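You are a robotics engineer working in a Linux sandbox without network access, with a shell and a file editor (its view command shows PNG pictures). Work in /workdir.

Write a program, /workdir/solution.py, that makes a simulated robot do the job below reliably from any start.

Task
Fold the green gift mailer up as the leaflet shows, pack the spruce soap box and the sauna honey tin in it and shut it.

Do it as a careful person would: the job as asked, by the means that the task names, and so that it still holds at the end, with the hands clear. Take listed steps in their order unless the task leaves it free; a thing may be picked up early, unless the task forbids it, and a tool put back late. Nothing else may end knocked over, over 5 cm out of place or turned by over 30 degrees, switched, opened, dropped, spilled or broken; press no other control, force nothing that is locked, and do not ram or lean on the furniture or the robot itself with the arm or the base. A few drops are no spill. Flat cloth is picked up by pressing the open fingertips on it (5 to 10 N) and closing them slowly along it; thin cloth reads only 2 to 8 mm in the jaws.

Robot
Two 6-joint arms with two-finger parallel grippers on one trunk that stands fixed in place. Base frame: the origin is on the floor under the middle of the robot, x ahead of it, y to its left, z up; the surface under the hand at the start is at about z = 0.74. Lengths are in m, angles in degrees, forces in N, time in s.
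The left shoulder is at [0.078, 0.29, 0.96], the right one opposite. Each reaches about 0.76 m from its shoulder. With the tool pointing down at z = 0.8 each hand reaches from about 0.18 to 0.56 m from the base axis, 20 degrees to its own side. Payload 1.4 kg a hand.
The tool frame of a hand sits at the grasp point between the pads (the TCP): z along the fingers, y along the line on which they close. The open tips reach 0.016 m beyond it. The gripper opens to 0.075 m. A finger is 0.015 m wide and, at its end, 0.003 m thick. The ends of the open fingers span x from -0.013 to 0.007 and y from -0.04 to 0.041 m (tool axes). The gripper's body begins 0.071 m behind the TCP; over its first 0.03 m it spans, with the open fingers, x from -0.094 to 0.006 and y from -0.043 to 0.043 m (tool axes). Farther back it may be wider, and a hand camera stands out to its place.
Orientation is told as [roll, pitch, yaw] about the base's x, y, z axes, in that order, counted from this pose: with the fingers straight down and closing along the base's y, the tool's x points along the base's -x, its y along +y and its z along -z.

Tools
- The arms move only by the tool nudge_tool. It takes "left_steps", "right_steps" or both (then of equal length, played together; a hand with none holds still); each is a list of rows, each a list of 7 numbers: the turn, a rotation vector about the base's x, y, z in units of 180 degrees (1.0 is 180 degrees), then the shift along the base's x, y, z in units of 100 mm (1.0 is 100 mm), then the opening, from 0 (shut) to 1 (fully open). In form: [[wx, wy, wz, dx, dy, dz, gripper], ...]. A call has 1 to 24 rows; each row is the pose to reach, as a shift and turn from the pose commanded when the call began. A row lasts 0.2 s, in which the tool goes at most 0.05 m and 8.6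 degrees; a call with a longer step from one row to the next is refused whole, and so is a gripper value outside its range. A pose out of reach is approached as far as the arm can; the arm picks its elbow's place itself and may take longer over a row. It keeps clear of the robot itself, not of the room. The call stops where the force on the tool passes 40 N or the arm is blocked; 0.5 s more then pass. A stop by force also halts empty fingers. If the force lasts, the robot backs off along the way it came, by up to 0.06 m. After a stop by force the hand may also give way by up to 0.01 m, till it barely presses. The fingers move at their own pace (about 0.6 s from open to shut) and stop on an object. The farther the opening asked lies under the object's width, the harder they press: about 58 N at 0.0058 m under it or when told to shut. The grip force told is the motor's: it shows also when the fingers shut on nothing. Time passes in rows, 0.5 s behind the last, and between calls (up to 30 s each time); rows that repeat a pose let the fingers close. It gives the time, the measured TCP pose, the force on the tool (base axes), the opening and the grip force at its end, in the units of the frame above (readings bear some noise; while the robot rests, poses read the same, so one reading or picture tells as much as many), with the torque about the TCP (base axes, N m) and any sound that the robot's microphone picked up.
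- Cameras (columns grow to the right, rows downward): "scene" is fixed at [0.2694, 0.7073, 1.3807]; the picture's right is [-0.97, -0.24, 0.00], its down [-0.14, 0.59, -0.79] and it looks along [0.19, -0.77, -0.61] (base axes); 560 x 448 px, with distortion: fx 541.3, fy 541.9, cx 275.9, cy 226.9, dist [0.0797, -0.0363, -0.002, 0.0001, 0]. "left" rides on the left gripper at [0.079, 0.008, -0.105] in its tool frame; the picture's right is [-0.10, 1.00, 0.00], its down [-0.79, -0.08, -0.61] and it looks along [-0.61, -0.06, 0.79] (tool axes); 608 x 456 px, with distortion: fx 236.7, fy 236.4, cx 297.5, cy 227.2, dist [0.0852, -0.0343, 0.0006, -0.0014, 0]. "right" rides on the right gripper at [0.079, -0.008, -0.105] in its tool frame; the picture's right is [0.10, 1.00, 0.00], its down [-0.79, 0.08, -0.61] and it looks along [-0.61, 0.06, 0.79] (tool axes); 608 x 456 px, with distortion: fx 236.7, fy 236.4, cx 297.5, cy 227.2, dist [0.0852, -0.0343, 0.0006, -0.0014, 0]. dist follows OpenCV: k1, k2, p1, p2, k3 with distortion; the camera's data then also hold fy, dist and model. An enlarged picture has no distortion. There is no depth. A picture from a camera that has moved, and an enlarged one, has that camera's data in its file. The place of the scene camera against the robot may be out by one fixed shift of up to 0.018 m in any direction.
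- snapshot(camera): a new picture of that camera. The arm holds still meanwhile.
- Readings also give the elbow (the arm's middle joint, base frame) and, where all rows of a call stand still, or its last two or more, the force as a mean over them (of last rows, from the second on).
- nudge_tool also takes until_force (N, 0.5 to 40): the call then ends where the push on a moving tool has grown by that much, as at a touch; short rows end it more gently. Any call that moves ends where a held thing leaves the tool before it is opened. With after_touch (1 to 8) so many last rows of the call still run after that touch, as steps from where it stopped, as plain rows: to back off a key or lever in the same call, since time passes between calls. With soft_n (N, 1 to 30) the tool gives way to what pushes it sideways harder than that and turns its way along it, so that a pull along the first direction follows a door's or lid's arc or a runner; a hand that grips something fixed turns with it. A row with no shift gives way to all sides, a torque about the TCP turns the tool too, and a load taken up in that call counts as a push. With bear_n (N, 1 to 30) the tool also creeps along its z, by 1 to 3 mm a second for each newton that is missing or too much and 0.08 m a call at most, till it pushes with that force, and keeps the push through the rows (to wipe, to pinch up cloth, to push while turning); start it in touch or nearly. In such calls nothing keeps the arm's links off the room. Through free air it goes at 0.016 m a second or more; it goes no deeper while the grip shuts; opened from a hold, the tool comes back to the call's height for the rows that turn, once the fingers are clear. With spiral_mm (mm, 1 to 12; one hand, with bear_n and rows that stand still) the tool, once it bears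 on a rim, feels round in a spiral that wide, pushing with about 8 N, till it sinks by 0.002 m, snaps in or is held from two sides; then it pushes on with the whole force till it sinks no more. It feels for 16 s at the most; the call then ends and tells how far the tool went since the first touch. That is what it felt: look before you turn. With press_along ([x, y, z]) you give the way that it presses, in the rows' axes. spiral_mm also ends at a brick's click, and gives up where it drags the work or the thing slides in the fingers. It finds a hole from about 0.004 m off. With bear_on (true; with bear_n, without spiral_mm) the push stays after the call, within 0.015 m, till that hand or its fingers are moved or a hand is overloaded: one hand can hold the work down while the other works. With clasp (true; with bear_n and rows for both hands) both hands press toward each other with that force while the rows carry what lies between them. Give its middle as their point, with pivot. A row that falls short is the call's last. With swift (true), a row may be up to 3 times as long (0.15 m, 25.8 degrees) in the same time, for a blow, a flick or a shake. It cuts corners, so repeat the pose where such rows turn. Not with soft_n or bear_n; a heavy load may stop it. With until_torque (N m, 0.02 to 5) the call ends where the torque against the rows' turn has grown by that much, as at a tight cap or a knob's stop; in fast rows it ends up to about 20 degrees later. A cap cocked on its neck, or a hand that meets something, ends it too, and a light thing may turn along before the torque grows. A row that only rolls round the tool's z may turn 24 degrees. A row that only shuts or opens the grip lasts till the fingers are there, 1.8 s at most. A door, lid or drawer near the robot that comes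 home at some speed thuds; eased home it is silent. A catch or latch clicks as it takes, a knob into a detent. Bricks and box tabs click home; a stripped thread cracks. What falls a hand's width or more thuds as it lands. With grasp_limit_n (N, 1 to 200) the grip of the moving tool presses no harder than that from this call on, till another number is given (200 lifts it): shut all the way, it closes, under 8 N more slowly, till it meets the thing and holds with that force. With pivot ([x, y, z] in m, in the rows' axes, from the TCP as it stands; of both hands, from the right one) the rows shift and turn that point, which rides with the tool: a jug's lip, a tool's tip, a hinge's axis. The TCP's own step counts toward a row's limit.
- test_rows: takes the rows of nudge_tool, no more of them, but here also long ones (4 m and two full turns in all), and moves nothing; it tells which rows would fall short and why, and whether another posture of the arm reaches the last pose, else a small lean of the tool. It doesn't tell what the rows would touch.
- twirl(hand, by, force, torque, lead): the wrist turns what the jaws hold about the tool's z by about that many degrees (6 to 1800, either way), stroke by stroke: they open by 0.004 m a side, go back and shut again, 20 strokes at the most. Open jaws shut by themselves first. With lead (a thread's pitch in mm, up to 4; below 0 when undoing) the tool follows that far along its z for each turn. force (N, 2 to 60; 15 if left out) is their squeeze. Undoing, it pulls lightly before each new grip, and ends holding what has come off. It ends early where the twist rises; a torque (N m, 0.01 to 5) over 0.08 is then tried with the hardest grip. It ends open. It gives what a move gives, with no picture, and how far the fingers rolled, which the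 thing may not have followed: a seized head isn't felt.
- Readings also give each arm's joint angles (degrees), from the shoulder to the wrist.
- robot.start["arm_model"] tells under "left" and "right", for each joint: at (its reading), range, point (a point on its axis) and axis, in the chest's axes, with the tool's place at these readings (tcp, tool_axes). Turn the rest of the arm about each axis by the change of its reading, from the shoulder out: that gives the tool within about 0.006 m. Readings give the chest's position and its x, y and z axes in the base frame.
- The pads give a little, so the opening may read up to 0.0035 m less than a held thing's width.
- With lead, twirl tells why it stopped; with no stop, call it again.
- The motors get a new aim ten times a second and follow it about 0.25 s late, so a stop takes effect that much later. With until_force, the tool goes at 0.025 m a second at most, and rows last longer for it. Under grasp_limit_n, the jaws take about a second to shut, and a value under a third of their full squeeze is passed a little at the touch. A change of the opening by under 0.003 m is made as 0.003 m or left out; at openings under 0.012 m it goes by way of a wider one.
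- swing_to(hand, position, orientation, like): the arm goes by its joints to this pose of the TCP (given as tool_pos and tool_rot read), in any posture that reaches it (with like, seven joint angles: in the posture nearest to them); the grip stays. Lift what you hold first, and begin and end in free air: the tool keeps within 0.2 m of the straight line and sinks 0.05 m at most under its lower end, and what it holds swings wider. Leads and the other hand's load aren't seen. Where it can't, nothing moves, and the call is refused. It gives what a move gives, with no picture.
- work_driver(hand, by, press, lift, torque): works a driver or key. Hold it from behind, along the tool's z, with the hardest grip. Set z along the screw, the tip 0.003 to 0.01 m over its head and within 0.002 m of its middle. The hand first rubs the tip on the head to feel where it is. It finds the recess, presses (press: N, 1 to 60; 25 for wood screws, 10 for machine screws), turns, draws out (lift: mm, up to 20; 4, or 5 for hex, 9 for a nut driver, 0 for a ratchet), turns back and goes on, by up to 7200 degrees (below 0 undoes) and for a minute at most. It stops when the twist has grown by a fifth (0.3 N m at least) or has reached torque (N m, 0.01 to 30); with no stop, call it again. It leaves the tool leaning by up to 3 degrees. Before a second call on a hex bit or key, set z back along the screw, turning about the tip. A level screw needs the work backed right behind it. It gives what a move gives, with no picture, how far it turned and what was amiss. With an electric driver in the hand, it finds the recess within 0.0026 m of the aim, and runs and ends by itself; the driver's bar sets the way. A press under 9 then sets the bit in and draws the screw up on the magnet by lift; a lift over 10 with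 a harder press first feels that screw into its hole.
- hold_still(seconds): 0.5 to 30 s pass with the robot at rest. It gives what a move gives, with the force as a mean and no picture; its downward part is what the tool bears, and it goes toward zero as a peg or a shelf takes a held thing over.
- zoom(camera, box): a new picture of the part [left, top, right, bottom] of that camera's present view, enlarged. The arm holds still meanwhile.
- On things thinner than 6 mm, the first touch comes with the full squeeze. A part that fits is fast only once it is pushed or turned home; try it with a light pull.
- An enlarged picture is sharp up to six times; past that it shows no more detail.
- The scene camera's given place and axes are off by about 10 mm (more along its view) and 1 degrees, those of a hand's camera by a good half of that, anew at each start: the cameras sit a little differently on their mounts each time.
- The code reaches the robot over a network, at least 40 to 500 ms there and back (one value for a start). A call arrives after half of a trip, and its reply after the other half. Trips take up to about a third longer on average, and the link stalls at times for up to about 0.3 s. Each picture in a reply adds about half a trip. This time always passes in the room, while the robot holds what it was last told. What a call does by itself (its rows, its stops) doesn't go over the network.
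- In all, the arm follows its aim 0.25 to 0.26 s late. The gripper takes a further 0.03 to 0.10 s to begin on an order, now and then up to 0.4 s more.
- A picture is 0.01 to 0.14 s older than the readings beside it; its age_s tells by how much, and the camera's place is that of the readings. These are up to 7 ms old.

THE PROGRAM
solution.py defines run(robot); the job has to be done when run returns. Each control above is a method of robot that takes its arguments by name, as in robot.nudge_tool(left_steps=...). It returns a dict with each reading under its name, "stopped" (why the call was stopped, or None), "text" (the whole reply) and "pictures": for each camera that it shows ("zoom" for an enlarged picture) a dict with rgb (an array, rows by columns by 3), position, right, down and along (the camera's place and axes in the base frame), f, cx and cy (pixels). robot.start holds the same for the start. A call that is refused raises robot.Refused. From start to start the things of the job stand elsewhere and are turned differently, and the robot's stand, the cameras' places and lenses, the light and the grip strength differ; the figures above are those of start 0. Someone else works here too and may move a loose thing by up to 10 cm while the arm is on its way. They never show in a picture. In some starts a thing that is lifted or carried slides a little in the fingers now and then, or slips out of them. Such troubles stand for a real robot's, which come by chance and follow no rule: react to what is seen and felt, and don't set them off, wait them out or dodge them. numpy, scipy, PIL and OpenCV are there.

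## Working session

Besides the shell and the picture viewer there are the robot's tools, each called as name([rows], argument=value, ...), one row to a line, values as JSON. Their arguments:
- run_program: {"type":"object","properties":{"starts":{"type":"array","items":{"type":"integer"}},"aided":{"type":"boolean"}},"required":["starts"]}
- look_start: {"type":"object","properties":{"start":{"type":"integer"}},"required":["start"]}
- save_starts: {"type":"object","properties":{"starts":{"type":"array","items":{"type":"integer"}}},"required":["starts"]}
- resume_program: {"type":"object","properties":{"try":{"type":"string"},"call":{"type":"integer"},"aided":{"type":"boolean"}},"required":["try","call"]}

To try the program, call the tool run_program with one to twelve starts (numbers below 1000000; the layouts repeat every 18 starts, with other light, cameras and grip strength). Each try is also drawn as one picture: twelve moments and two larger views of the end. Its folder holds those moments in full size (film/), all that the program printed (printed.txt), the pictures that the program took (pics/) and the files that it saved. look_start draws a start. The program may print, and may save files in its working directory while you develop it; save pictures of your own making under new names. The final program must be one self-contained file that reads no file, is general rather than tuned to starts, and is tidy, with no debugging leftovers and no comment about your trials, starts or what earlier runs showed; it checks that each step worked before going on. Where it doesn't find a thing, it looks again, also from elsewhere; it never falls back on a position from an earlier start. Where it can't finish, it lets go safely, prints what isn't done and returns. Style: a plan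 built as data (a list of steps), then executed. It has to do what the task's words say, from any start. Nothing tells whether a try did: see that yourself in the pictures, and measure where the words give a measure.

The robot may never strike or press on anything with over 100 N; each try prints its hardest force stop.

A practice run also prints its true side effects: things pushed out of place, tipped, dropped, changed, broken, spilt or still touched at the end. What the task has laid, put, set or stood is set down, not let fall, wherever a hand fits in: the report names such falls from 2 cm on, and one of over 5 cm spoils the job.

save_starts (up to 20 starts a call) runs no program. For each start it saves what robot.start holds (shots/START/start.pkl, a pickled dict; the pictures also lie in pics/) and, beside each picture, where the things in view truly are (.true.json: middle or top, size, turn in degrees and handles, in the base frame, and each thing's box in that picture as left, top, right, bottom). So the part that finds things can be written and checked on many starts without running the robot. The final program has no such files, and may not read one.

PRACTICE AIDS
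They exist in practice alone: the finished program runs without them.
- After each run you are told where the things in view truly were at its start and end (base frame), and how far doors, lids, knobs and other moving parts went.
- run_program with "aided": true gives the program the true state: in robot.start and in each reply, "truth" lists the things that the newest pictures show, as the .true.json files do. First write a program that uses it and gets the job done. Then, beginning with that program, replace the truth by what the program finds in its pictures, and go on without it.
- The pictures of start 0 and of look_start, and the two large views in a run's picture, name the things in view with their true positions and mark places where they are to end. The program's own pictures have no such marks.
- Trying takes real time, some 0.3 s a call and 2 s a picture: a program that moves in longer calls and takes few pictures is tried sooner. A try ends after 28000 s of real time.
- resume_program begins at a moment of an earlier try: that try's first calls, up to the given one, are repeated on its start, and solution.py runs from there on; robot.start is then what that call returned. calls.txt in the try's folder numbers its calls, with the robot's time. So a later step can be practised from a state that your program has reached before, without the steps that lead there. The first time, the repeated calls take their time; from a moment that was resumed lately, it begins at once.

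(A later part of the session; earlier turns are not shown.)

```bash
cd /workdir/dev; wc -l src/*.py; cat src/f_hands.py
```

```text
  213 src/a_geo.py
  151 src/b_rig.py
  147 src/c_see.py
  155 src/d_track.py
   88 src/e_things.py
  131 src/f_hands.py
  501 src/g_job.py
   49 src/h_plan.py
 1435 total


# ---------------------------------------------------------------- moves that the steps share
class Hands(Tracker):
    """Looking before touching, holding the mailer, and letting it go."""

    def __init__(self, robot):
        super().__init__(robot)
        self.holding = dict.fromkeys(NAME)
        self.bench = None

    def check(self, fine, trouble):
        if not fine:
            raise Trouble(trouble)

    def must(self, hand, *poses, **options):
        self.check(self.go(hand, *poses, **options), f'the {NAME[hand]} arm did not get through its move')

    def settle(self, hand, pose):
        """Goes to a pose and makes up for what the readings show to be amiss; gives the shift that this took."""
        shift = np.zeros(3)
        self.must(hand, pose, step=15)
        for _ in range(3):
            miss = pose.point - self.tip(hand)
            if np.linalg.norm(miss) < 2:
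                break
            shift = shift + 0.7 * np.clip(miss, -8, 8)
            self.must(hand, pose.but(shift))
        return shift

    def easiest(self, hand, poses, places, enough=16):
        """The first of these poses that the arm reaches well with the mailer at all these places, else the best."""
        return max(poses, key=lambda pose: min(enough, *(ease(hand, place @ pose.tool) for place in places)))

    def park(self, hand):
        """Takes a hand aside, to where it sees the whole mailer."""
        self.release(hand)
        poses = [Pose((u, 180 * hand, 135), leaning(hand, camera, (OUTWARD, 20)), 70)
                 for camera in (125, 155) for u in (-20, 20, 60, -60)]
        self.travel(hand, self.easiest(hand, poses, [self.work]), 125)

    def inspect(self, hand, loose=None, guesses=(), moved=3.0):
        """Looks at the mailer from aside, if need be with the other hand."""
        for hand in (hand, -hand):
            self.park(hand)
            if self.look(hand, loose, moved, guesses):
                return
        raise Trouble('the mailer is not to be seen')

    def approach(self, hand, pose, height, loose=None, moved=3.0):
        """Travels to a pose and looks from there, and again if the mailer was not where it was thought to be."""
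        self.release(hand)
        for _ in range(3):
            self.check(self.travel(hand, pose, height), f'the {NAME[hand]} hand does not get to the mailer')
            before = self.tip(hand)
            if not self.look(hand, loose, moved):
                self.inspect(hand, loose, moved=20)
            elif np.linalg.norm(self.tip(hand) - before) < 15:
                return
        raise Trouble('the mailer does not keep its place')

    def withdraw(self, hand, distance=80):
        pose = self.here(hand) if hand in self.adrift else self.pose[hand].but(push=None)
        self.go(hand, pose, pose.but(-distance * pose.R[:, 2]))

    def release(self, hand):
        if self.holding[hand] == 'front wall':
            pose = self.pose[hand].but(push=None)
            self.go(hand, pose, pose.but(opening=20), pose.but(opening=40))
        if self.holding[hand]:
            self.withdraw(hand, 40 if 'flap' in self.holding[hand] else 90)
        self.holding[hand] = None

    def pin(self, hand, what, point, R, opening, force, loose=None):
        """Presses the fingertips on a point of the mailer, and stays."""
        lowest = min(R[2] @ (x, side * (opening / 2 + 3), 0) for x in (-8, 7) for side in (-1, 1))
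        pose, push = Pose(point - lowest * UP, R, opening), 0.5 * force
        self.approach(hand, pose.but(-28 * R[:, 2]), point[2] + 75, loose)
        if not opening:
            pose = pose.but(self.settle(hand, pose.but(7 * UP)))
        self.must(hand, pose.but(6 * UP), pose.but(UP), step=8)
        self.holding[hand] = what
        if 'flap' in what:
            self.angles.update(base=0, back=self.angles['back'] + self.angles['base'])
        for _ in range(4):
            self.must(hand, pose.but(push=-push * UP))
            self.check(abs(self.tip(hand)[2] - pose.point[2]) < 14, f'the fingers have missed the {what}')
            lack = force - self.force(hand)[2]
            if lack < 3:
                break
            push += 0.5 * lack
        self.check(lack < force / 2, f'the {what} is not held down')

    def off_bench(self):
        """How far the mailer lies from its working place, as a share of what is allowed."""
        off = self.bench.inv @ self.work
        return max(np.linalg.norm(off.t) / 12, abs(off.yaw) / 4)

    def take_front(self, hand):
        if self.holding[-hand] or hand * self.tool(-hand).t[1] > -140:
            self.park(-hand)
        walled = self.angles[NAME[hand] + ' outer'] > 60
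        pose = Pose((-55, hand * 32, 35) if walled else (-55, hand * 38, 30), leaning(hand, OUTWARD, (OUTWARD, 42)), 42)
        self.approach(hand, pose.but(-60 * pose.R[:, 2]), 95, {'back': 4})
        self.must(hand, pose)
        self.must(hand, *[pose.but(opening=opening) for opening in (25, 10, 0, 0)], grasp_limit_n=200)
        self.holding[hand] = 'front wall'
        self.check(0.8 < self.width(hand) < 9, 'the front wall is not in the jaws')
        self.angles['front'] = 90
        self.pose[hand] = pose.but(UP * (self.tip(hand)[2] - pose.point[2]), opening=0)

    def hold_front(self, hand):
        """Takes the front wall with one hand, draws the mailer to its working place and bears down on it."""
        if self.holding[hand] != 'front wall' or hand in self.adrift:
            self.take_front(hand)
        if self.off_bench() > 1.2:
            if self.tip(-hand)[2] < 110:
                self.park(-hand)
            self.shift_work(self.bench)
            self.must(hand, self.pose[hand].but(push=None), step=15)
        if self.pose[hand].push is None:
            self.must(hand, self.pose[hand].but(push=-12 * UP))

    def let_go(self):
        """Frees both hands from whatever they touch."""
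        for hand in sorted(NAME, key=lambda hand: bool(self.holding[hand])):
            if hand in self.pose and not self.holding[hand] and self.tip(hand)[2] < 215:
                pose = self.here(hand)
                self.go(hand, pose.but(opening=min(75, max(30, self.width(hand) + 8))), grasp_limit_n=200)
                self.withdraw(hand, np.clip(130 - self.tip(hand)[2], 40, 90))
            self.release(hand)
```

```bash
cd /workdir/dev; sed -n 1,330p src/g_job.py
```

```text
# ---------------------------------------------------------------- the steps
SURVEYS = [{LEFT: (370, 230, 110), RIGHT: (340, -200, -110)}, {LEFT: (340, 60, 110), RIGHT: (370, -330, -125)},
           {LEFT: (420, 200, 170), RIGHT: (330, -120, -170)}]
WALLS = {'front': 6, 'back': 5, 'base': 4}


class Job(Hands):
    """One method for each step of the plan. Each can be begun again after a trouble."""

    def __init__(self, robot):
        super().__init__(robot)
        self.tray, self.seen_at = None, {}

    # ------------------------------------------------------------ the flat blank
    def survey(self):
        self.shift_work(on_table(340, -140, 0))
        views, found = [], set()
        for number, spots in enumerate([{}] + SURVEYS):
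            if spots:
                self.move({hand: [Pose((x, y, TABLE + 160), attitude(camera, (camera, 8)), 72).moved(self.work.inv)]
                           for hand, (x, y, camera) in spots.items()})
            for hand in (RIGHT, LEFT):
                if self.look(hand, moved=0.5 if found else 200):
                    found.add(hand)
                views.append((self.view, self.eye(self.view)))
            self.tray = TRAY.spot(views) if number > 1 else None
            if self.tray and len(found) == 2:
                break
        self.check(len(found) == 2, 'the mailer is not to be seen')
        self.seen_at = {thing: thing.spot(views) or self.tray for thing in (SOAP, TIN)}

    def gap(self, place, fingers=()):
        """How far the mailer at a place, and fingers beside it, keep from the tray."""
        if not self.tray:
            return np.inf
        rim = np.vstack([placed(RIM, RIM_PANEL, self.angles), *fingers])
        beyond = np.abs((self.tray.inv @ on_table(*place))(rim[rim[:, 2] < 35])[:, :2]) - (110, 65)
        return (np.linalg.norm(np.maximum(beyond, 0), axis=1) + np.minimum(beyond.max(1), 0)).min()

    def choose_bench(self, best, *fingers):
        """Sets the working place: near the one where the arms reach the next steps best, and clear of the tray."""
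        def cost(shift):
            return np.sum((shift / (7, 35, 2.5)) ** 2) + max(0, 14 - self.gap(best + shift, fingers)) ** 2 / 20

        self.bench = on_table(*(best + min(np.mgrid[-14:8:7, -120:1:5, -2:5:2].reshape(3, -1).T, key=cost)))

    def drag(self):
        """Presses on the blank with both hands and drags it to the working place."""
        start, goal = self.state[MAILER_PART].copy(), vec(*self.bench.t[:2], self.bench.yaw)
        ways = [[start + k * (goal - start) - bow * sin(180 * k) * V for k in np.linspace(0, 1, 9)] for bow in (0, 25, 50)]
        way = [on_table(*place) for place in max(ways, key=lambda way: min(8, *map(self.gap, way[1:])))]
        for hand, spots in ((LEFT, (-28, -85, 28, 85)), (RIGHT, (28, 85, 175, -28))):
            pose = self.easiest(hand, [Pose((u, 118 * hand, CARD), leaning(hand, camera, (camera, 18)))
                                       for camera in (90, 115, 140) for u in spots], way)
            self.pin(hand, 'flap', pose.point, pose.R, 24, 9)
        self.shift_work(self.bench)
        paths = {}
        for hand, pose in self.pose.items():
            poses = [pose.moved(self.bench.inv @ place) for place in way]
            paths[hand] = [b.but(push=3 * unit(b.point - a.point) - 6 * UP) for a, b in zip(poses, poses[1:])]
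        if self.move(paths, step=15, swing=4):
            self.move({hand: [pose.but(1.4 * (pose.point - self.tip(hand)) * (1, 1, 0))]
                       for hand, pose in self.pose.items()}, step=10)
        self.move({hand: [path[-1].but(point=self.tip(hand) + 5 * UP, push=None)] for hand, path in paths.items()})

    def slide_blank(self):
        for _ in range(4):
            if self.off_bench() < 1:
                return
            self.park(RIGHT)
            self.drag()
            self.park(LEFT)
            self.inspect(RIGHT, moved=12)
        self.check(self.off_bench() < 2, 'the blank does not follow the hands')

    # ------------------------------------------------------------ front and back walls
    def lift_edge(self, hand, at, way, angles, *after):
        """Slides a pad along the table against the edge of a flap, and lifts that through angles by friction."""
        for height in np.arange(1, -7, -1.5):
            self.must(hand, at(0).but(7 * way + height * UP), step=8)
            if self.force(hand)[2] > 5:
                break
        floor, pushing = self.tip(hand)[2], at(0).but(push=-5.5 * way)
        for height in height + np.arange(0, 9, 0.9):
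            self.must(hand, pushing.but(height * UP), step=8)
            if self.force(hand)[2] < 4 or self.tip(hand)[2] > floor + 2:
                break
        self.must(hand, pushing.but((height - 2.5) * UP))
        self.must(hand, pushing.but((height - 1) * UP), pushing.but(height * UP),
                  *[at(a).but(height * UP, push=polar((0, 0, 0), way, a, a / 28 - 5.5, -1.2)) for a in angles], *after)

    def tip_up(self, hinge):
        """With the back wall pinned, lifts the base by the front edge, so that it stays well off the table."""
        self.pin(RIGHT, 'back wall', (100, -10, CARD), leaning(RIGHT, 85, (85, 35)), 62, 28)
        self.angles.update(base=self.angles['base'] + self.angles['back'], back=0)
        R = leaning(LEFT, OUTWARD, (FRONTWARD, 12))

        def at(angle, radius=168):
            return Pose(polar(hinge, -U, angle, radius), R, 40, -U)

        self.approach(LEFT, at(0, 180).but(25 * UP, opening=66), 90, {'base': 2})
        for _ in range(3):
            if self.angles['base'] > 5:
                return
            self.lift_edge(LEFT, at, -U, (0.5, 2, 4, 7, 11, 16, 24, 32, 40, 46, 50, 52),
                           at(46, 160), at(38, 163), at(28, 168), at(18, 178), at(0, 180).but(25 * UP, opening=66))
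            self.angles['base'] = 14
            self.look(LEFT, {'base': 5, 'front': 2}, guesses=[{'base': angle} for angle in range(0, 22, 3)])
        self.check(self.angles['base'] > 5, 'the front edge slips off the finger')

    def raise_front(self):
        """Tips the blank up, takes its front edge and lays the base down again, so that both walls rise."""
        if self.off_bench() > 2:
            self.slide_blank()
        hinge, R = vec(54, 62, 0), attitude(OUTWARD, (FRONTWARD, 18), (OUTWARD, 16))
        self.tip_up(hinge)
        first = self.angles['base']

        def at(angle, opening, depth=16):
            return Pose(polar(hinge, -U, angle, 168) + depth * R[:, 2], R, opening, -U)

        self.must(LEFT, at(first, 66).but(-10 * U))
        pose = at(72, 40, 22)
        self.must(LEFT, *[p.but(push=3.5 * U) for p in (at(first, 66), at(25, 66), at(40, 66), at(55, 40, 20), pose)], step=20)
        self.must(LEFT, *[pose.but(opening=opening) for opening in (30, 20, 10, 0, 0)])
        self.check(self.width(LEFT) > 0.8, 'the front wall is not in the jaws')
        self.release(RIGHT)
        self.shift_work(self.bench)
        self.must(LEFT, *[Pose(polar(hinge, -U, a, 108) + 36 * UP, attitude(OUTWARD, (FRONTWARD, lean), (OUTWARD, 16)))
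                          .but(-7 * cos(a) * U) for a, lean in ((50, 12), (25, 5), (10, 0), (0, 0))])
        self.angles.update(base=0, front=88, back=26)
        self.holding[LEFT] = 'front wall'
        self.inspect(RIGHT, {'front': 5, 'back': 10}, moved=10)
        pose = self.here(LEFT)
        self.must(LEFT, *[pose.but((-u, 0, z), opening=opening) for u, z, opening in (
            (6, -1, 6), (13, -3, 12), (20, -6, 18), (26, -9, 26), (34, -4, 44), (40, 10, 50), (46, 60, 50))])
        self.holding[LEFT] = None
        bent = self.angles['back']
        self.inspect(RIGHT, WALLS,
                     [{'front': 44, 'base': k * bent, 'back': bent - k * bent} for k in np.linspace(0, 1, 5)], 6)
        self.check(self.angles['front'] > 20 and bent > 10, 'the walls have not come up')

    def crease(self, hand, pose, hinge, way):
        """Presses a wall that leans over the base down on it, so that it springs back to upright."""
        force = 8.0
        for angle in (150, 156, 161, 166, 171, 174, 174, 174):
            push = force * (onward(way, angle) - UP) / 2 - 4 * way
            if not self.go(hand, pose.but(point=polar(hinge, way, angle, 52, 2), push=push), step=6):
                break
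            if self.tip(hand)[2] < 15:
                break
            force += np.clip(0.6 * (30 - self.force(hand)[2]), -3, 7)

    def fold_back(self):
        self.pin(LEFT, 'left flap', (-10, 179, CARD), leaning(LEFT, 88, (88, 35)), 60, 23, WALLS)
        hinge = vec(54, -30, 1.5)

        def at(angle, radius, tilt=0, aside=1.0, deeper=0):
            R = attitude(-184, (-125, 28 * aside), (BACKWARD, tilt))
            return Pose(polar(hinge, U, angle, radius) + deeper * R[:, 2] - 20 * aside * V, R, corner=7)

        angle = self.angles['back']
        self.must(RIGHT, at(angle, 200).but((0, -60, 30)), at(angle, 236), at(angle, 238, deeper=26))
        self.look(RIGHT, {'back': 5, 'lid': 5})
        angle = self.angles['back']
        self.must(RIGHT, at(angle, 236, deeper=26), at(angle, 218, deeper=22), at(angle + 12, 218, deeper=22))
        self.must(RIGHT, at(60, 218, deeper=22), at(75, 195, 10), at(90, 195, 17), at(105, 180, 20),
                  at(120, 150, 15, 0.7), at(130, 100, 5, 0.3), at(135, 70, 0, 0.1), at(138, 50, 0, 0))
        self.crease(RIGHT, self.pose[RIGHT].but(corner=0), hinge, U)
        self.must(RIGHT, at(150, 52, 0, 0), at(135, 70, 0, 0.1), at(125, 110, 5, 0.3), at(115, 170, 15, 0.7),
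                  at(100, 190, 20), at(85, 195, 20), at(75, 245, 10), at(75, 245, 10).but(-170 * V),
                  Pose((40, -220, 170), leaning(RIGHT, 130, (OUTWARD, 20))))
        self.angles.update({'left back ear': -42, 'right back ear': -42})
        self.inspect(RIGHT, {'back': 8, 'lid': 3, 'front': 8}, [{'back': angle} for angle in range(40, 105, 8)])
        self.check(self.angles['back'] > 70, 'the back wall does not stay up')

    def fold_front(self):
        self.pin(RIGHT, 'right flap', (0, -186, CARD), leaning(RIGHT, OUTWARD, (OUTWARD, 35)), 68, 26, {'back': 5})
        hinge, first = vec(-54, -28, 1.5), self.angles['front']

        def at(angle, radius, behind=2, push=None):
            R = attitude(98, (150, np.interp(angle, (45, 130), (15, 30))))
            return Pose(polar(hinge, -U, angle, radius, behind), R, push=push)

        pose = at(first, 60, 0).but((-18, 0, -min(15, 60 * sin(first) - 3)))
        self.approach(LEFT, pose.but(25 * UP), 100, {'front': 5})
        self.must(LEFT, pose)
        self.must(LEFT, *[at(a, 53, push=3 * onward(-U, a) + 2 * (a > 85) * U) for a in np.linspace(first, 140, 8)])
        self.crease(LEFT, self.pose[LEFT], hinge, -U)
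        self.must(LEFT, *[at(a, 50, 3) for a in (160, 145, 130, 110, 90, 75)])
        self.withdraw(LEFT, 60)
        self.angles.update({'left front ear': -42, 'right front ear': -42})
        self.inspect(LEFT, {'front': 10, 'back': 5}, [{'front': angle} for angle in range(45, 100, 10)])
        self.check(self.angles['front'] > 66, 'the front wall does not stay up')

    # ------------------------------------------------------------ ears
    def fold_ear(self, hand, wall):
        """Sweeps an ear round until it lies against its wall; it springs back to square."""
        self.hold_front(-hand)
        name, back = f'{NAME[hand]} {wall} ear', wall == 'back'
        mirror, height = vec(1 if back else -1, hand, 1), 20 if back else 24

        def at(angle, behind=3, radius=38):
            share, radius = np.interp(angle, (-50, 138), (0, 1)), radius - 5 * (60 < angle < 130)
            if back:
                R = leaning(hand, 200 + 38 * share, (FRONTWARD, 27 + 3 * share), (OUTWARD, 52 - 10 * share))
            else:
                R = leaning(hand, 90 - 10 * share, (OUTWARD, 42), (BACKWARD, np.interp(angle, (110, 160), (0, 14))))
            return Pose(mirror * (vec(56, 85, height) + radius * heading(angle + 90) + behind * heading(angle)), R)

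        lead = ((-50, 118, 104), (-50, 105, 108), (-30, 90, 115), (-10, 72, 119), (20, 48, 122)) if back else (
            (-50, 100, 112), (-30, 84, 117), (0, 60, 123), (20, 44, 123))
        lead = [at(angle).but(point=mirror * (u, v, height)) for angle, u, v in lead]
        if back:
            self.travel(hand, lead[0].but((0, 60 * hand, 45)), 110)
        self.approach(hand, lead[0].but(35 * UP), 0 if back else 110, {'back': 5, name: 10})
        self.must(hand, lead[0])
        self.must(hand, *lead[1:], *[at(a).but(push=-mirror * heading(a)) for a in (50, 75, 100, 120, 140, 152, 162)])
        self.must(hand, *([at(140, 6), at(110, 6), at(85, 6), at(65, 8)] if back else [at(135, 5, 36)]))
        self.withdraw(hand, 70)
        self.angles[name] = 84
        self.look(hand, {'back': 4})

    def square_back(self):
        """Draws the back wall upright by its left ear, so that the side wall can pass the ear."""
        self.hold_front(RIGHT)

        def at(angle, opening):
            ear = folded({'back': angle, 'left back ear': 87})['left back ear']
            return Pose(ear((82, 117, 1.5)), attitude(FRONTWARD, (FRONTWARD, angle - 54), (OUTWARD, 10)), opening)

        pose = at(self.angles['back'], 36)
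        self.approach(LEFT, pose.but(-55 * pose.R[:, 2]), 100, {'back': 6})
        self.must(LEFT, at(self.angles['back'], 36))
        self.must(LEFT, *[at(self.angles['back'], opening) for opening in (20, 8, 0, 0)])
        self.check(self.width(LEFT) > 0.8, 'the back ear is not in the jaws')
        self.must(LEFT, at(86, 0), at(92, 0), at(96, 0), at(96, 0))
        self.must(LEFT, at(93, 0), at(93, 15), at(93, 36))
        self.withdraw(LEFT, 60)
        self.angles['back'] = 90
        self.look(LEFT, {'back': 6})
        self.check(self.angles['back'] > 82, 'the back wall leans back')

    # ------------------------------------------------------------ side walls
    def lift_inner(self, hand):
        """Tips the inner wall up by its edge, so that it stays a little off the table."""
        side, way = NAME[hand], hand * V
        hinge, R = vec(-27, hand * 152, 1.5), leaning(hand, FRONTWARD, (FRONTWARD, 16), (OUTWARD, 12))
        self.approach(hand, Pose((-27, hand * 236, 30), R, 40, way), 100)
        for _ in range(3):
            first = max(0.0, self.angles[side + ' top'] + self.angles[side + ' outer'])
            if first > 16:
                return
            height = polar(hinge, way, first, 66.5)[2]
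            below = R[:, 2] * (0, 1, 1) * (height + 0.5) / -R[2, 2]

            def at(angle):
                return Pose(polar(hinge, way, first + angle, 66.5) + below, R, 40, way, corner=7)

            self.must(hand, at(0).but(10 * way + 15 * UP))
            self.lift_edge(hand, at, way, (1, 2, 4, 8, 14, *np.linspace(22, 66 - first, 6)),
                           *[at(a - first) for a in (52, 38, 26)], at(23 - first).but(18 * way))
            self.angles[side + ' top'] = 18
            self.look(hand, {side + ' top': 15, side + ' outer': 2}, guesses=[{side + ' top': 0}])
        self.check(self.angles[side + ' top'] + self.angles[side + ' outer'] > 16, f'the {side} flap stays flat')

    def stand_outer(self, hand):
        """Slides the shut fingers in under the flap and pushes the outer wall upright."""
        side, way, hinge = NAME[hand], hand * V, vec(-15, hand * 88.2, 1.5)

        def at(angle, radius, lean=48, force=0, above=0):
            R = leaning(hand, FRONTWARD, (FRONTWARD, 20 - max(0, radius - 90) / 4), (OUTWARD, lean))
            return Pose(polar(hinge, way, angle, radius, 3 * min(1, angle / 10)) + above * UP, R,
                        push=force * cos(angle) * (0.4 * (angle > 0) * UP - way))

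        self.must(hand, at(0, 150, 30, above=30), at(0, 145, above=16))
        above = 7 + self.settle(hand, at(0, 140, above=9))[2]
        self.must(hand, at(0, 100, above=above), at(0, 75, above=above), at(0, 65, force=2, above=above - 1), step=12)
        self.must(hand, at(12, 62, force=3), at(18, 60, force=3), at(26, 58, force=2))
        self.must(hand, *[at(a, 53, lean, 2) for a, lean in ((40, 45), (55, 40), (70, 35), (82, 32), (90, 30))])
        self.angles.update({side + ' outer': 90, side + ' top': 20, side + ' front ear': 90, side + ' back ear': 90})

    def roll_over(self, hand):
        """Bends the inner wall over the ears, and takes both walls between the jaws."""
        way = hand * V

        def at(inward, height, opening, lean=28, inward_push=0, down_push=0, u=-28, frontward=20):
            return Pose((u, hand * (88.2 - inward), height),
                        leaning(hand, FRONTWARD, (FRONTWARD, frontward), (OUTWARD, lean)), opening, -way,
                        down_push * (U / 4 - UP) - inward_push * way, corner=7)

        for _ in range(3):
            self.must(hand, at(-4.5, 54, 0, inward_push=4))
            felt = (self.tip(hand) - self.pose[hand].point) @ way
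            self.work = self.work @ Frame(t=felt * way)
            if felt > -2:
                break
        self.check(felt > -2, f'the {NAME[hand]} outer wall is not to be felt')
        self.must(hand, at(-8, 56, 0), at(-7, 66, 15, 34), at(-6, 74, 26, 38), at(-3, 73, 26, 38, 1.5))
        lift = -0.7 * np.clip((self.tip(hand) - self.pose[hand].point) @ (UP - 1.2 * way), -6, 6)
        for inward, height, *push in ((0, 69.5, 4, 3), (3, 66, 6.5, 6.5), (6, 62.5, 6.5, 7)):
            self.must(hand, at(inward, height + lift, 26, 38, *push), step=3)
        for inward, height, *push in ((9, 60, 3, 6), (13, 57, 2, 5), (20, 53, 2, 4), (26, 46, 2, 3)):
            self.must(hand, at(inward, height + lift / 2, 34, 28, *push))
        for lean, depth, u, frontward in ((25, 30, -22, 23), (18, 36, -18, 26), (10, 40, -15, 28)):
            inward = 10 + depth * sin(lean)
            self.must(hand, at(inward, 63 - depth * cos(lean), (inward + 1.5) / cos(lean), lean, 0, 0, u, frontward))

    def seat_tabs(self, hand):
        """Squeezes the two walls together and strokes them down, then presses on their top."""
        def at(opening, height=30, push=0):
            return Pose((-15, hand * (89.7 - max(opening, 9.5) / 2), height),
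                        leaning(hand, FRONTWARD, (FRONTWARD, 28)), opening, push=-push * UP, corner=7)

        self.must(hand, at(26, 24))
        self.must(hand, at(20, 27), at(14), at(0), at(0))
        self.must(hand, at(0), at(0), grasp_limit_n=11)
        for height, push in ((30, 5), (29, 10), (26, 12), (22, 12), (18, 12)):
            if not self.go(hand, at(0, height, push), step=4) or self.force(hand)[2] > 27 or self.clicks > 1:
                break
        height = self.tip(hand)[2]
        self.must(hand, at(0, height, 4).but(opening=30), at(0, height).but(opening=30), grasp_limit_n=200)
        self.withdraw(hand, 70)

    def roll_side(self, hand):
        side = NAME[hand]
        self.hold_front(-hand)
        self.lift_inner(hand)
```

```bash
cd /workdir/dev; sed -n 331,700p src/g_job.py; cat src/h_plan.py
```

```text
        self.stand_outer(hand)
        self.clicks = 0
        self.roll_over(hand)
        self.seat_tabs(hand)
        self.check(self.clicks, f'the {side} tabs have not clicked home')
        self.angles.update({side + ' outer': 90, side + ' top': 90, side + ' inner': 90, 'back': 90})

    # ------------------------------------------------------------ packing
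    def facing(self, thing, place):
        """The heading, in the robot's axes, from which the left hand takes a thing at a place."""
        way = SHOULDER[LEFT] - place.t
        home = np.degrees(np.arctan2(way[1], way[0])) % 360
        home -= np.clip((340 - place.t[0]) / 1.5, 0, 60)
        return home if thing.round else home + (place.yaw - home + 90) % 180 - 90

    def look_for(self, thing, near=None, hand=LEFT):
        view = self.picture(hand)
        place = thing.spot([(view, self.eye(view))], near)
        return place and thing.fit(view, self.eye(view), place)

    def look_down(self, thing, place):
        """Looks for a thing from above a place."""
        camera = self.facing(thing, place)
        lean = np.clip((np.linalg.norm((place.t - SHOULDER[LEFT])[:2]) - 420) / 5, 3, 32)
        R = attitude(camera, (camera, lean))
        self.travel(LEFT, Pose(vec(*place.t[:2], TABLE + 22) - R @ (20, 0, 82), R, 74).moved(self.work.inv), 95)
        return self.look_for(thing, place.t) or self.look_for(thing)

    def locate(self, thing):
        """Where the top of a thing lies outside the box, as seen from right above it."""
        spots = [self.seen_at[thing], self.tray] + [on_table(x, y, 0) for y in (130, 300) for x in (330, 500)]
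        for spot in filter(None, spots):
            for _ in range(3):
                place = self.look_down(thing, spot)
                if not place:
                    break
                self.seen_at[thing] = place
                if np.linalg.norm((place.t - spot.t)[:2]) < 25:
                    return place
                spot = place
        raise Trouble(f'the {thing.name} is not to be seen')

    def packed(self, thing, hands):
        for hand in hands:
            self.approach(hand, Pose((-12, 40 * hand, 130), leaning(hand, OUTWARD, (OUTWARD, 8), (FRONTWARD, 5)), 74), 125)
            place = self.look_for(thing, self.work.t, hand)
            if hand == RIGHT:
                self.park(hand)
            if place and (np.abs(self.work.inv(place.t)[:2]) < (32, 56)).all():
                return True
            self.park(hand)
        return False

    def grasp(self, thing, place):
        """How to take a thing: leaning as the hand will in the box, unless that brings it too near the robot."""
        camera = self.facing(thing, place)
        return self.easiest(LEFT, [
            Pose(vec(*place.t[:2], TABLE + 9) + (0 if thing.round else lean / 3) * heading(camera),
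                 attitude(camera + askew, (camera + askew, lean)), 74).moved(self.work.inv)
            for lean in (29, 22, 15, 8) for askew in ((0, -25, -50, 25) if thing.round else (0, -10, 10))], [self.work], 9)

    def pick(self, thing):
        for _ in range(3):
            place = self.locate(thing)
            pose = self.grasp(thing, place)
            self.must(LEFT, pose.but(60 * UP), pose.but(28 * UP))
            now = self.look_for(thing, place.t)
            if not now or np.linalg.norm(now.t - place.t) < 18:
                break
            self.seen_at[thing] = now
        self.must(LEFT, pose.but(9 * UP), step=10)
        self.check(self.force(LEFT)[2] < 9, f'the fingers have come down on the {thing.name}')
        self.must(LEFT, pose, step=6)
        pose = pose.but(UP * np.clip((self.force(LEFT)[2] - 2) / 2.5, 0, 6), opening=0)
        self.must(LEFT, pose.but(opening=74), pose, pose, grasp_limit_n=14)
        self.check(abs(self.width(LEFT) - thing.width) < 6, f'the {thing.name} is not in the jaws')
        return pose

    def pack(self, thing, v):
        """Carries a thing to a place in the box, leaning clear of the lid and of the nearer side wall."""
        self.park(RIGHT)
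        self.release(LEFT)
        taken = self.pick(thing)
        R = attitude(FRONTWARD, (FRONTWARD, 29), (-np.sign(v) * OUTWARD, 9))
        down = Pose((-6, v, 11.5), R)

        def carry(*poses, **options):
            self.check(self.go(LEFT, *poses, carrying=True, **options) and self.width(LEFT) > thing.width - 8,
                       f'the {thing.name} has left the jaws')

        carry(taken.but(36 * UP), down.but(point=vec(-30, 175, 50)), down.but(point=vec(-30, 125, 98)))
        self.look(LEFT)
        carry(down.but((-18, 0, 88)))
        self.look(LEFT)
        carry(down.but(60 * UP), down.but(25 * UP), down.but(8 * UP), down, step=15)
        down = down.but(opening=self.width(LEFT) + 9)
        self.must(LEFT, down, down, grasp_limit_n=200)
        self.must(LEFT, down.but(30 * UP), down.but((-30, 0, 105)))
        self.check(self.packed(thing, NAME), f'the {thing.name} is not in the box')

    # ------------------------------------------------------------ the lid
    def fold_wing(self, hand):
        """One finger sweeps a wing round, then the jaws squeeze it against the lid; it springs back to square."""
        self.hold_front(-hand)
        name, mirror, R = NAME[hand] + ' wing', vec(1, hand, 1), leaning(hand, OUTWARD, (OUTWARD, 54))

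        def at(angle, behind=3):
            point = vec(54, 77.5, 112) + 30 * heading(angle + 90) + behind * heading(angle)
            return Pose(mirror * point, R, max(14, 72 - point[0]), -U, corner=-8)

        self.approach(hand, at(0, 28).but(45 * hand * V), 125, {'lid': 2})
        self.must(hand, at(0, 28))
        self.must(hand, *[at(a).but(push=-2 * mirror * heading(a)) for a in (0, 20, 45, 70, 90, 110, 130, 145)])
        jaws = Pose(mirror * (53, 46, 112), R, corner=-8)
        self.must(hand, *[jaws.but(opening=opening) for opening in (28, 18, 9, 0, 0)], grasp_limit_n=12)
        self.must(hand, at(160), at(140, 6), at(115, 6), at(90, 6), at(70, 8), grasp_limit_n=200)
        self.withdraw(hand, 60)
        self.angles[name] = 88
        self.look(hand, {name: 4, 'lid': 2}, guesses=[{name: 0}, {name: 40}])
        self.check(self.angles[name] > 65, f'the {name} stands out')

    def hold_left_wall(self):
        if self.holding[LEFT] != 'left wall' or LEFT in self.adrift:
            R = leaning(LEFT, FRONTWARD, (FRONTWARD, 8), (OUTWARD, 32))
            self.pin(LEFT, 'left wall', (-15, 84.5, 62.5), R, 0, 18, {'lid': 3})
        self.release(RIGHT)

    def bend_tuck(self):
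        """Takes the tuck flap lightly between the jaws and turns it about its crease."""
        self.hold_left_wall()

        def at(lid, tuck, opening=0):
            return Pose(on_tuck(lid, tuck, 24) - 8 * V, leaning(RIGHT, OUTWARD, (OUTWARD, 18), (FRONTWARD, lid + tuck)),
                        opening)

        now = self.angles['lid'], self.angles['tuck']
        self.check(self.travel(RIGHT, at(*now, 44).but((0, -155, 6)), 150), 'the tuck flap is out of reach')
        self.must(RIGHT, at(*now, 44))
        self.must(RIGHT, *[at(*now, opening) for opening in (25, 10, 0, 0)], grasp_limit_n=12)
        self.check(self.width(RIGHT) > 0.8, 'the tuck flap is not in the jaws')
        self.must(RIGHT, *[at(lid, tuck) for lid, tuck in ((-4, 25), (-8, 50), (-12, 72), (-17, 93)) if tuck > now[1]])
        self.must(RIGHT, at(-8, 70), at(-4, 52), at(-4, 52, 20))
        self.must(RIGHT, at(-4, 52, 42), grasp_limit_n=200)
        self.withdraw(RIGHT, 60)
        self.angles.update(lid=-2, tuck=45)
        self.look(RIGHT, {'lid': 4, 'tuck': 6}, 5, [{'tuck': 0}])
        self.check(self.angles['tuck'] > 25, 'the tuck flap has sprung back')

    def shut(self):
        """One finger leads the tuck flap down behind the front wall, then the other presses the lid home."""
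        self.hold_left_wall()

        def finger(point, lean, push=None):
            return Pose(point, leaning(RIGHT, OUTWARD, (OUTWARD, 25), (FRONTWARD, lean)), 42, -U, push, corner=7)

        def at(lid, tuck, behind=3, force=2.5):
            return finger(on_tuck(lid, tuck, 35, behind), np.interp(lid + tuck, (45, 170), (10, 35)),
                          force * unit(LID_HINGE - on_tuck(lid, tuck, 35)))

        lid, tuck = self.angles['lid'], self.angles['tuck']
        self.must(RIGHT, at(lid, tuck, 46, 0), at(lid, tuck, 13, 0))
        self.must(RIGHT, at(lid + 3, tuck + 4), *[at(max(a, lid), b) for a, b in (
            (8, 62), (18, 74), (30, 86), (42, 98), (52, 108), (58, 115)) if b > tuck + 6], step=10)
        self.must(RIGHT, at(63, 113), at(68, 108), step=6)
        for u, height, force in ((-56, 71, 1), (-64, 72, 2), (-66, 58, 3), (-66, 44, 5), (-66, 40, 9)):
            self.must(RIGHT, finger((u, LID_HINGE[1], height), 35, -force * UP), step=10)
        self.withdraw(RIGHT)
        self.angles.update(lid=90, tuck=90)
        self.park(LEFT)
        self.inspect(RIGHT, {'lid': 5}, [{'lid': lid, 'tuck': tuck} for lid in range(20, 85, 10) for tuck in (55, 100)])
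        self.check(self.angles['lid'] > 84, 'the lid has not stayed shut')


# ---------------------------------------------------------------- the plan
PLAN = [
    ('find the mailer and the tray', Job.survey),
    ('choose a place for folding the walls', Job.choose_bench, (376, -105, -22)),
    ('slide the blank there', Job.slide_blank),
    ('raise the front wall', Job.raise_front),
    ('fold the back wall up', Job.fold_back),
    ('fold the front wall up', Job.fold_front),
    ('choose a place for folding the ears', Job.choose_bench, (405, -105, -13)),
    ('turn the right back ear in', Job.fold_ear, RIGHT, 'back'),
    ('turn the right front ear in', Job.fold_ear, RIGHT, 'front'),
    ('turn the left back ear in', Job.fold_ear, LEFT, 'back'),
    ('turn the left front ear in', Job.fold_ear, LEFT, 'front'),
    ('set the back wall square', Job.square_back),
    ('choose a place for rolling the left side', Job.choose_bench, (400, -105, -13), (-42, 246, 0), (-12, 246, 0)),
    ('roll the left side over its ears', Job.roll_side, LEFT),
    ('choose a place for the rest', Job.choose_bench, (396, -95, -9)),
    ('roll the right side over its ears', Job.roll_side, RIGHT),
    ('pack the spruce soap box', Job.pack, SOAP, -35),
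    ('pack the sauna honey tin', Job.pack, TIN, 31),
    ('fold the right wing of the lid', Job.fold_wing, RIGHT),
    ('fold the left wing of the lid', Job.fold_wing, LEFT),
    ('fold the tuck flap', Job.bend_tuck),
    ('shut the lid', Job.shut),
]
TRIES = 3


def attempt(job, what, step, *arguments):
    """Does one step of the plan, again after a trouble; tells whether it worked."""
    for _ in range(TRIES):
        try:
            step(job, *arguments)
            return True
        except (Trouble, job.robot.Refused) as trouble:
            print(f'Trouble in the step "{what}": {trouble}.')
            job.let_go()
    return False


def run(robot):
    job = Job(robot)
    for number, step in enumerate(PLAN):
        if not attempt(job, *step):
            print('Not done: ' + '; '.join(what for what, *_ in PLAN[number:]) + '.')
            return
    print('The mailer is folded, packed and shut.')
```

resume_program(try="075_start0", call=383, aided=true)

```text
start 0: the program ran to its end; ended at 774 s after 171 calls; force stops 0; side effects: none; picture: runs/076_start0/film.png
truly, at the start (base frame, m): green gift mailer middle [0.276, -0.104, 0.741], turned -76.0 degrees; spruce soap box middle [0.388, 0.231, 0.753], turned 119.0 degrees; green gift mailer inside top [0.28, -0.103, 0.743], turned -76.0 degrees; sauna honey tin middle [0.304, 0.191, 0.753], turned 109.0 degrees; green gift mailer back wall middle [0.358, -0.084, 0.741], turned to -0.0 degrees (shut 90.0, open 0.0); green gift mailer right back ear middle [0.383, -0.19, 0.741], turned to 0.0 degrees (shut 90.0, open 0.0); green gift mailer left back ear middle [0.331, 0.021, 0.741], turned to 0.0 degrees (shut 90.0, open 0.0); small order tray middle [0.348, 0.212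, 0.745], turned 115.0 degrees; green gift mailer lid middle [0.439, -0.064, 0.741], turned to -0.0 degrees (shut 90.0, open 0.0); green gift mailer right outer wall middle [0.304, -0.22, 0.741], turned to -0.0 degrees (shut 90.0, open 0.0); green gift mailer front wall middle [0.194, -0.124, 0.741], turned to 0.0 degrees (shut 90.0, open 0.0); green gift mailer left outer wall middle [0.248, 0.011, 0.741], turned to -0.0 degrees (shut 90.0, open 0.0); green gift mailer left inner wall middle [0.232, 0.076, 0.741], turned to 0.0 degrees (shut 90.0, open 0.0); green gift mailer left wall top middle [0.24, 0.044, 0.741], turned to 0.0 degrees (shut 90.0, open 0.0); green gift mailer right lid wing middle [0.463, -0.161, 0.741], turned to 0.0 degrees (shut 90.0, open 0.0); green gift mailer right wall top middle [0.313, -0.253, 0.741], turned to 0.0 degrees (shut 90.0, open 0.0)
truly, at the end (base frame, m): green gift mailer middle [0.468, -0.092, 0.741], turned -74.0 degrees; spruce soap box middle [0.474, -0.12, 0.752], turned -165.0 degrees; green gift mailer inside top [0.472, -0.09, 0.743], turned -74.0 degrees; sauna honey tin middle [0.455, -0.055, 0.752], turned 176.0 degrees; green gift mailer left lid wing middle [0.445, -0.02, 0.817], turned to 93.8 degrees (shut 90.0, open 0.0); green gift mailer left wall top middle [0.445, -0.01, 0.803], turned to 89.3 degrees (shut 90.0, open 0.0); green gift mailer right lid wing middle [0.486, -0.164, 0.817], turned to 97.1 degrees (shut 90.0, open 0.0); green gift mailer right wall top middle [0.491, -0.174, 0.803], turned to 79.8 degrees (shut 90.0, open 0.0); green gift mailer left outer wall middle [0.444, -0.006, 0.772], turned to 89.6 degrees (shut 90.0, open 0.0); green gift mailer right front ear middle [0.463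, -0.182, 0.77], turned to 89.5 degrees (shut 90.0, open 0.0); green gift mailer left inner wall middle [0.446, -0.013, 0.773], turned to 90.0 degrees (shut 90.0, open 0.0); green gift mailer right outer wall middle [0.492, -0.177, 0.772], turned to 89.6 degrees (shut 90.0, open 0.0); green gift mailer right inner wall middle [0.49, -0.17, 0.774], turned to 99.4 degrees (shut 90.0, open 0.0); green gift mailer tuck flap middle [0.414, -0.107, 0.859], turned to 52.3 degrees (shut 90.0, open 0.0); small order tray middle [0.352, 0.213, 0.745], turned 117.0 degrees; green gift mailer lid middle [0.479, -0.088, 0.834], turned to 51.5 degrees (shut 90.0, open 0.0)
truly, parts that move: green gift mailer back wall turns from 90 (shut) to 0 (open) degrees: -0 at the start, -0 to 163.4 on the way, 91 at the end; green gift mailer right back ear turns from 90 (shut) to 0 (open) degrees: 0 at the start, -78.1 to 166.9 on the way, 89.5 at the end; green gift mailer left back ear turns from 90 (shut) to 0 (open) degrees: 0 at the start, -78.1 to 166.7 on the way, 90 at the end; green gift mailer lid turns from 90 (shut) to 0 (open) degrees: -0 at the start, -12.2 to 86.1 on the way, 51.5 at the end; green gift mailer right outer wall turns from 90 (shut) to 0 (open) degrees: -0 at the start, -0 to 90.5 on the way, 89.6 at the end; green gift mailer front wall turns from 90 (shut) to 0 (open) degrees: 0 at the start, 0 to 157.7 on the way, 90.8 at the end; green gift mailer left outer wall turns from 90 (shut) to 0 (open) degrees: -0 at the start, -0.1 to 90.5 on the way, 89.6 at the end; green gift mailer left inner wall turns from 90 (shut) to 0 (open) degrees: 0 at the start, 0 to 112 on the way, 90 at the end
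```

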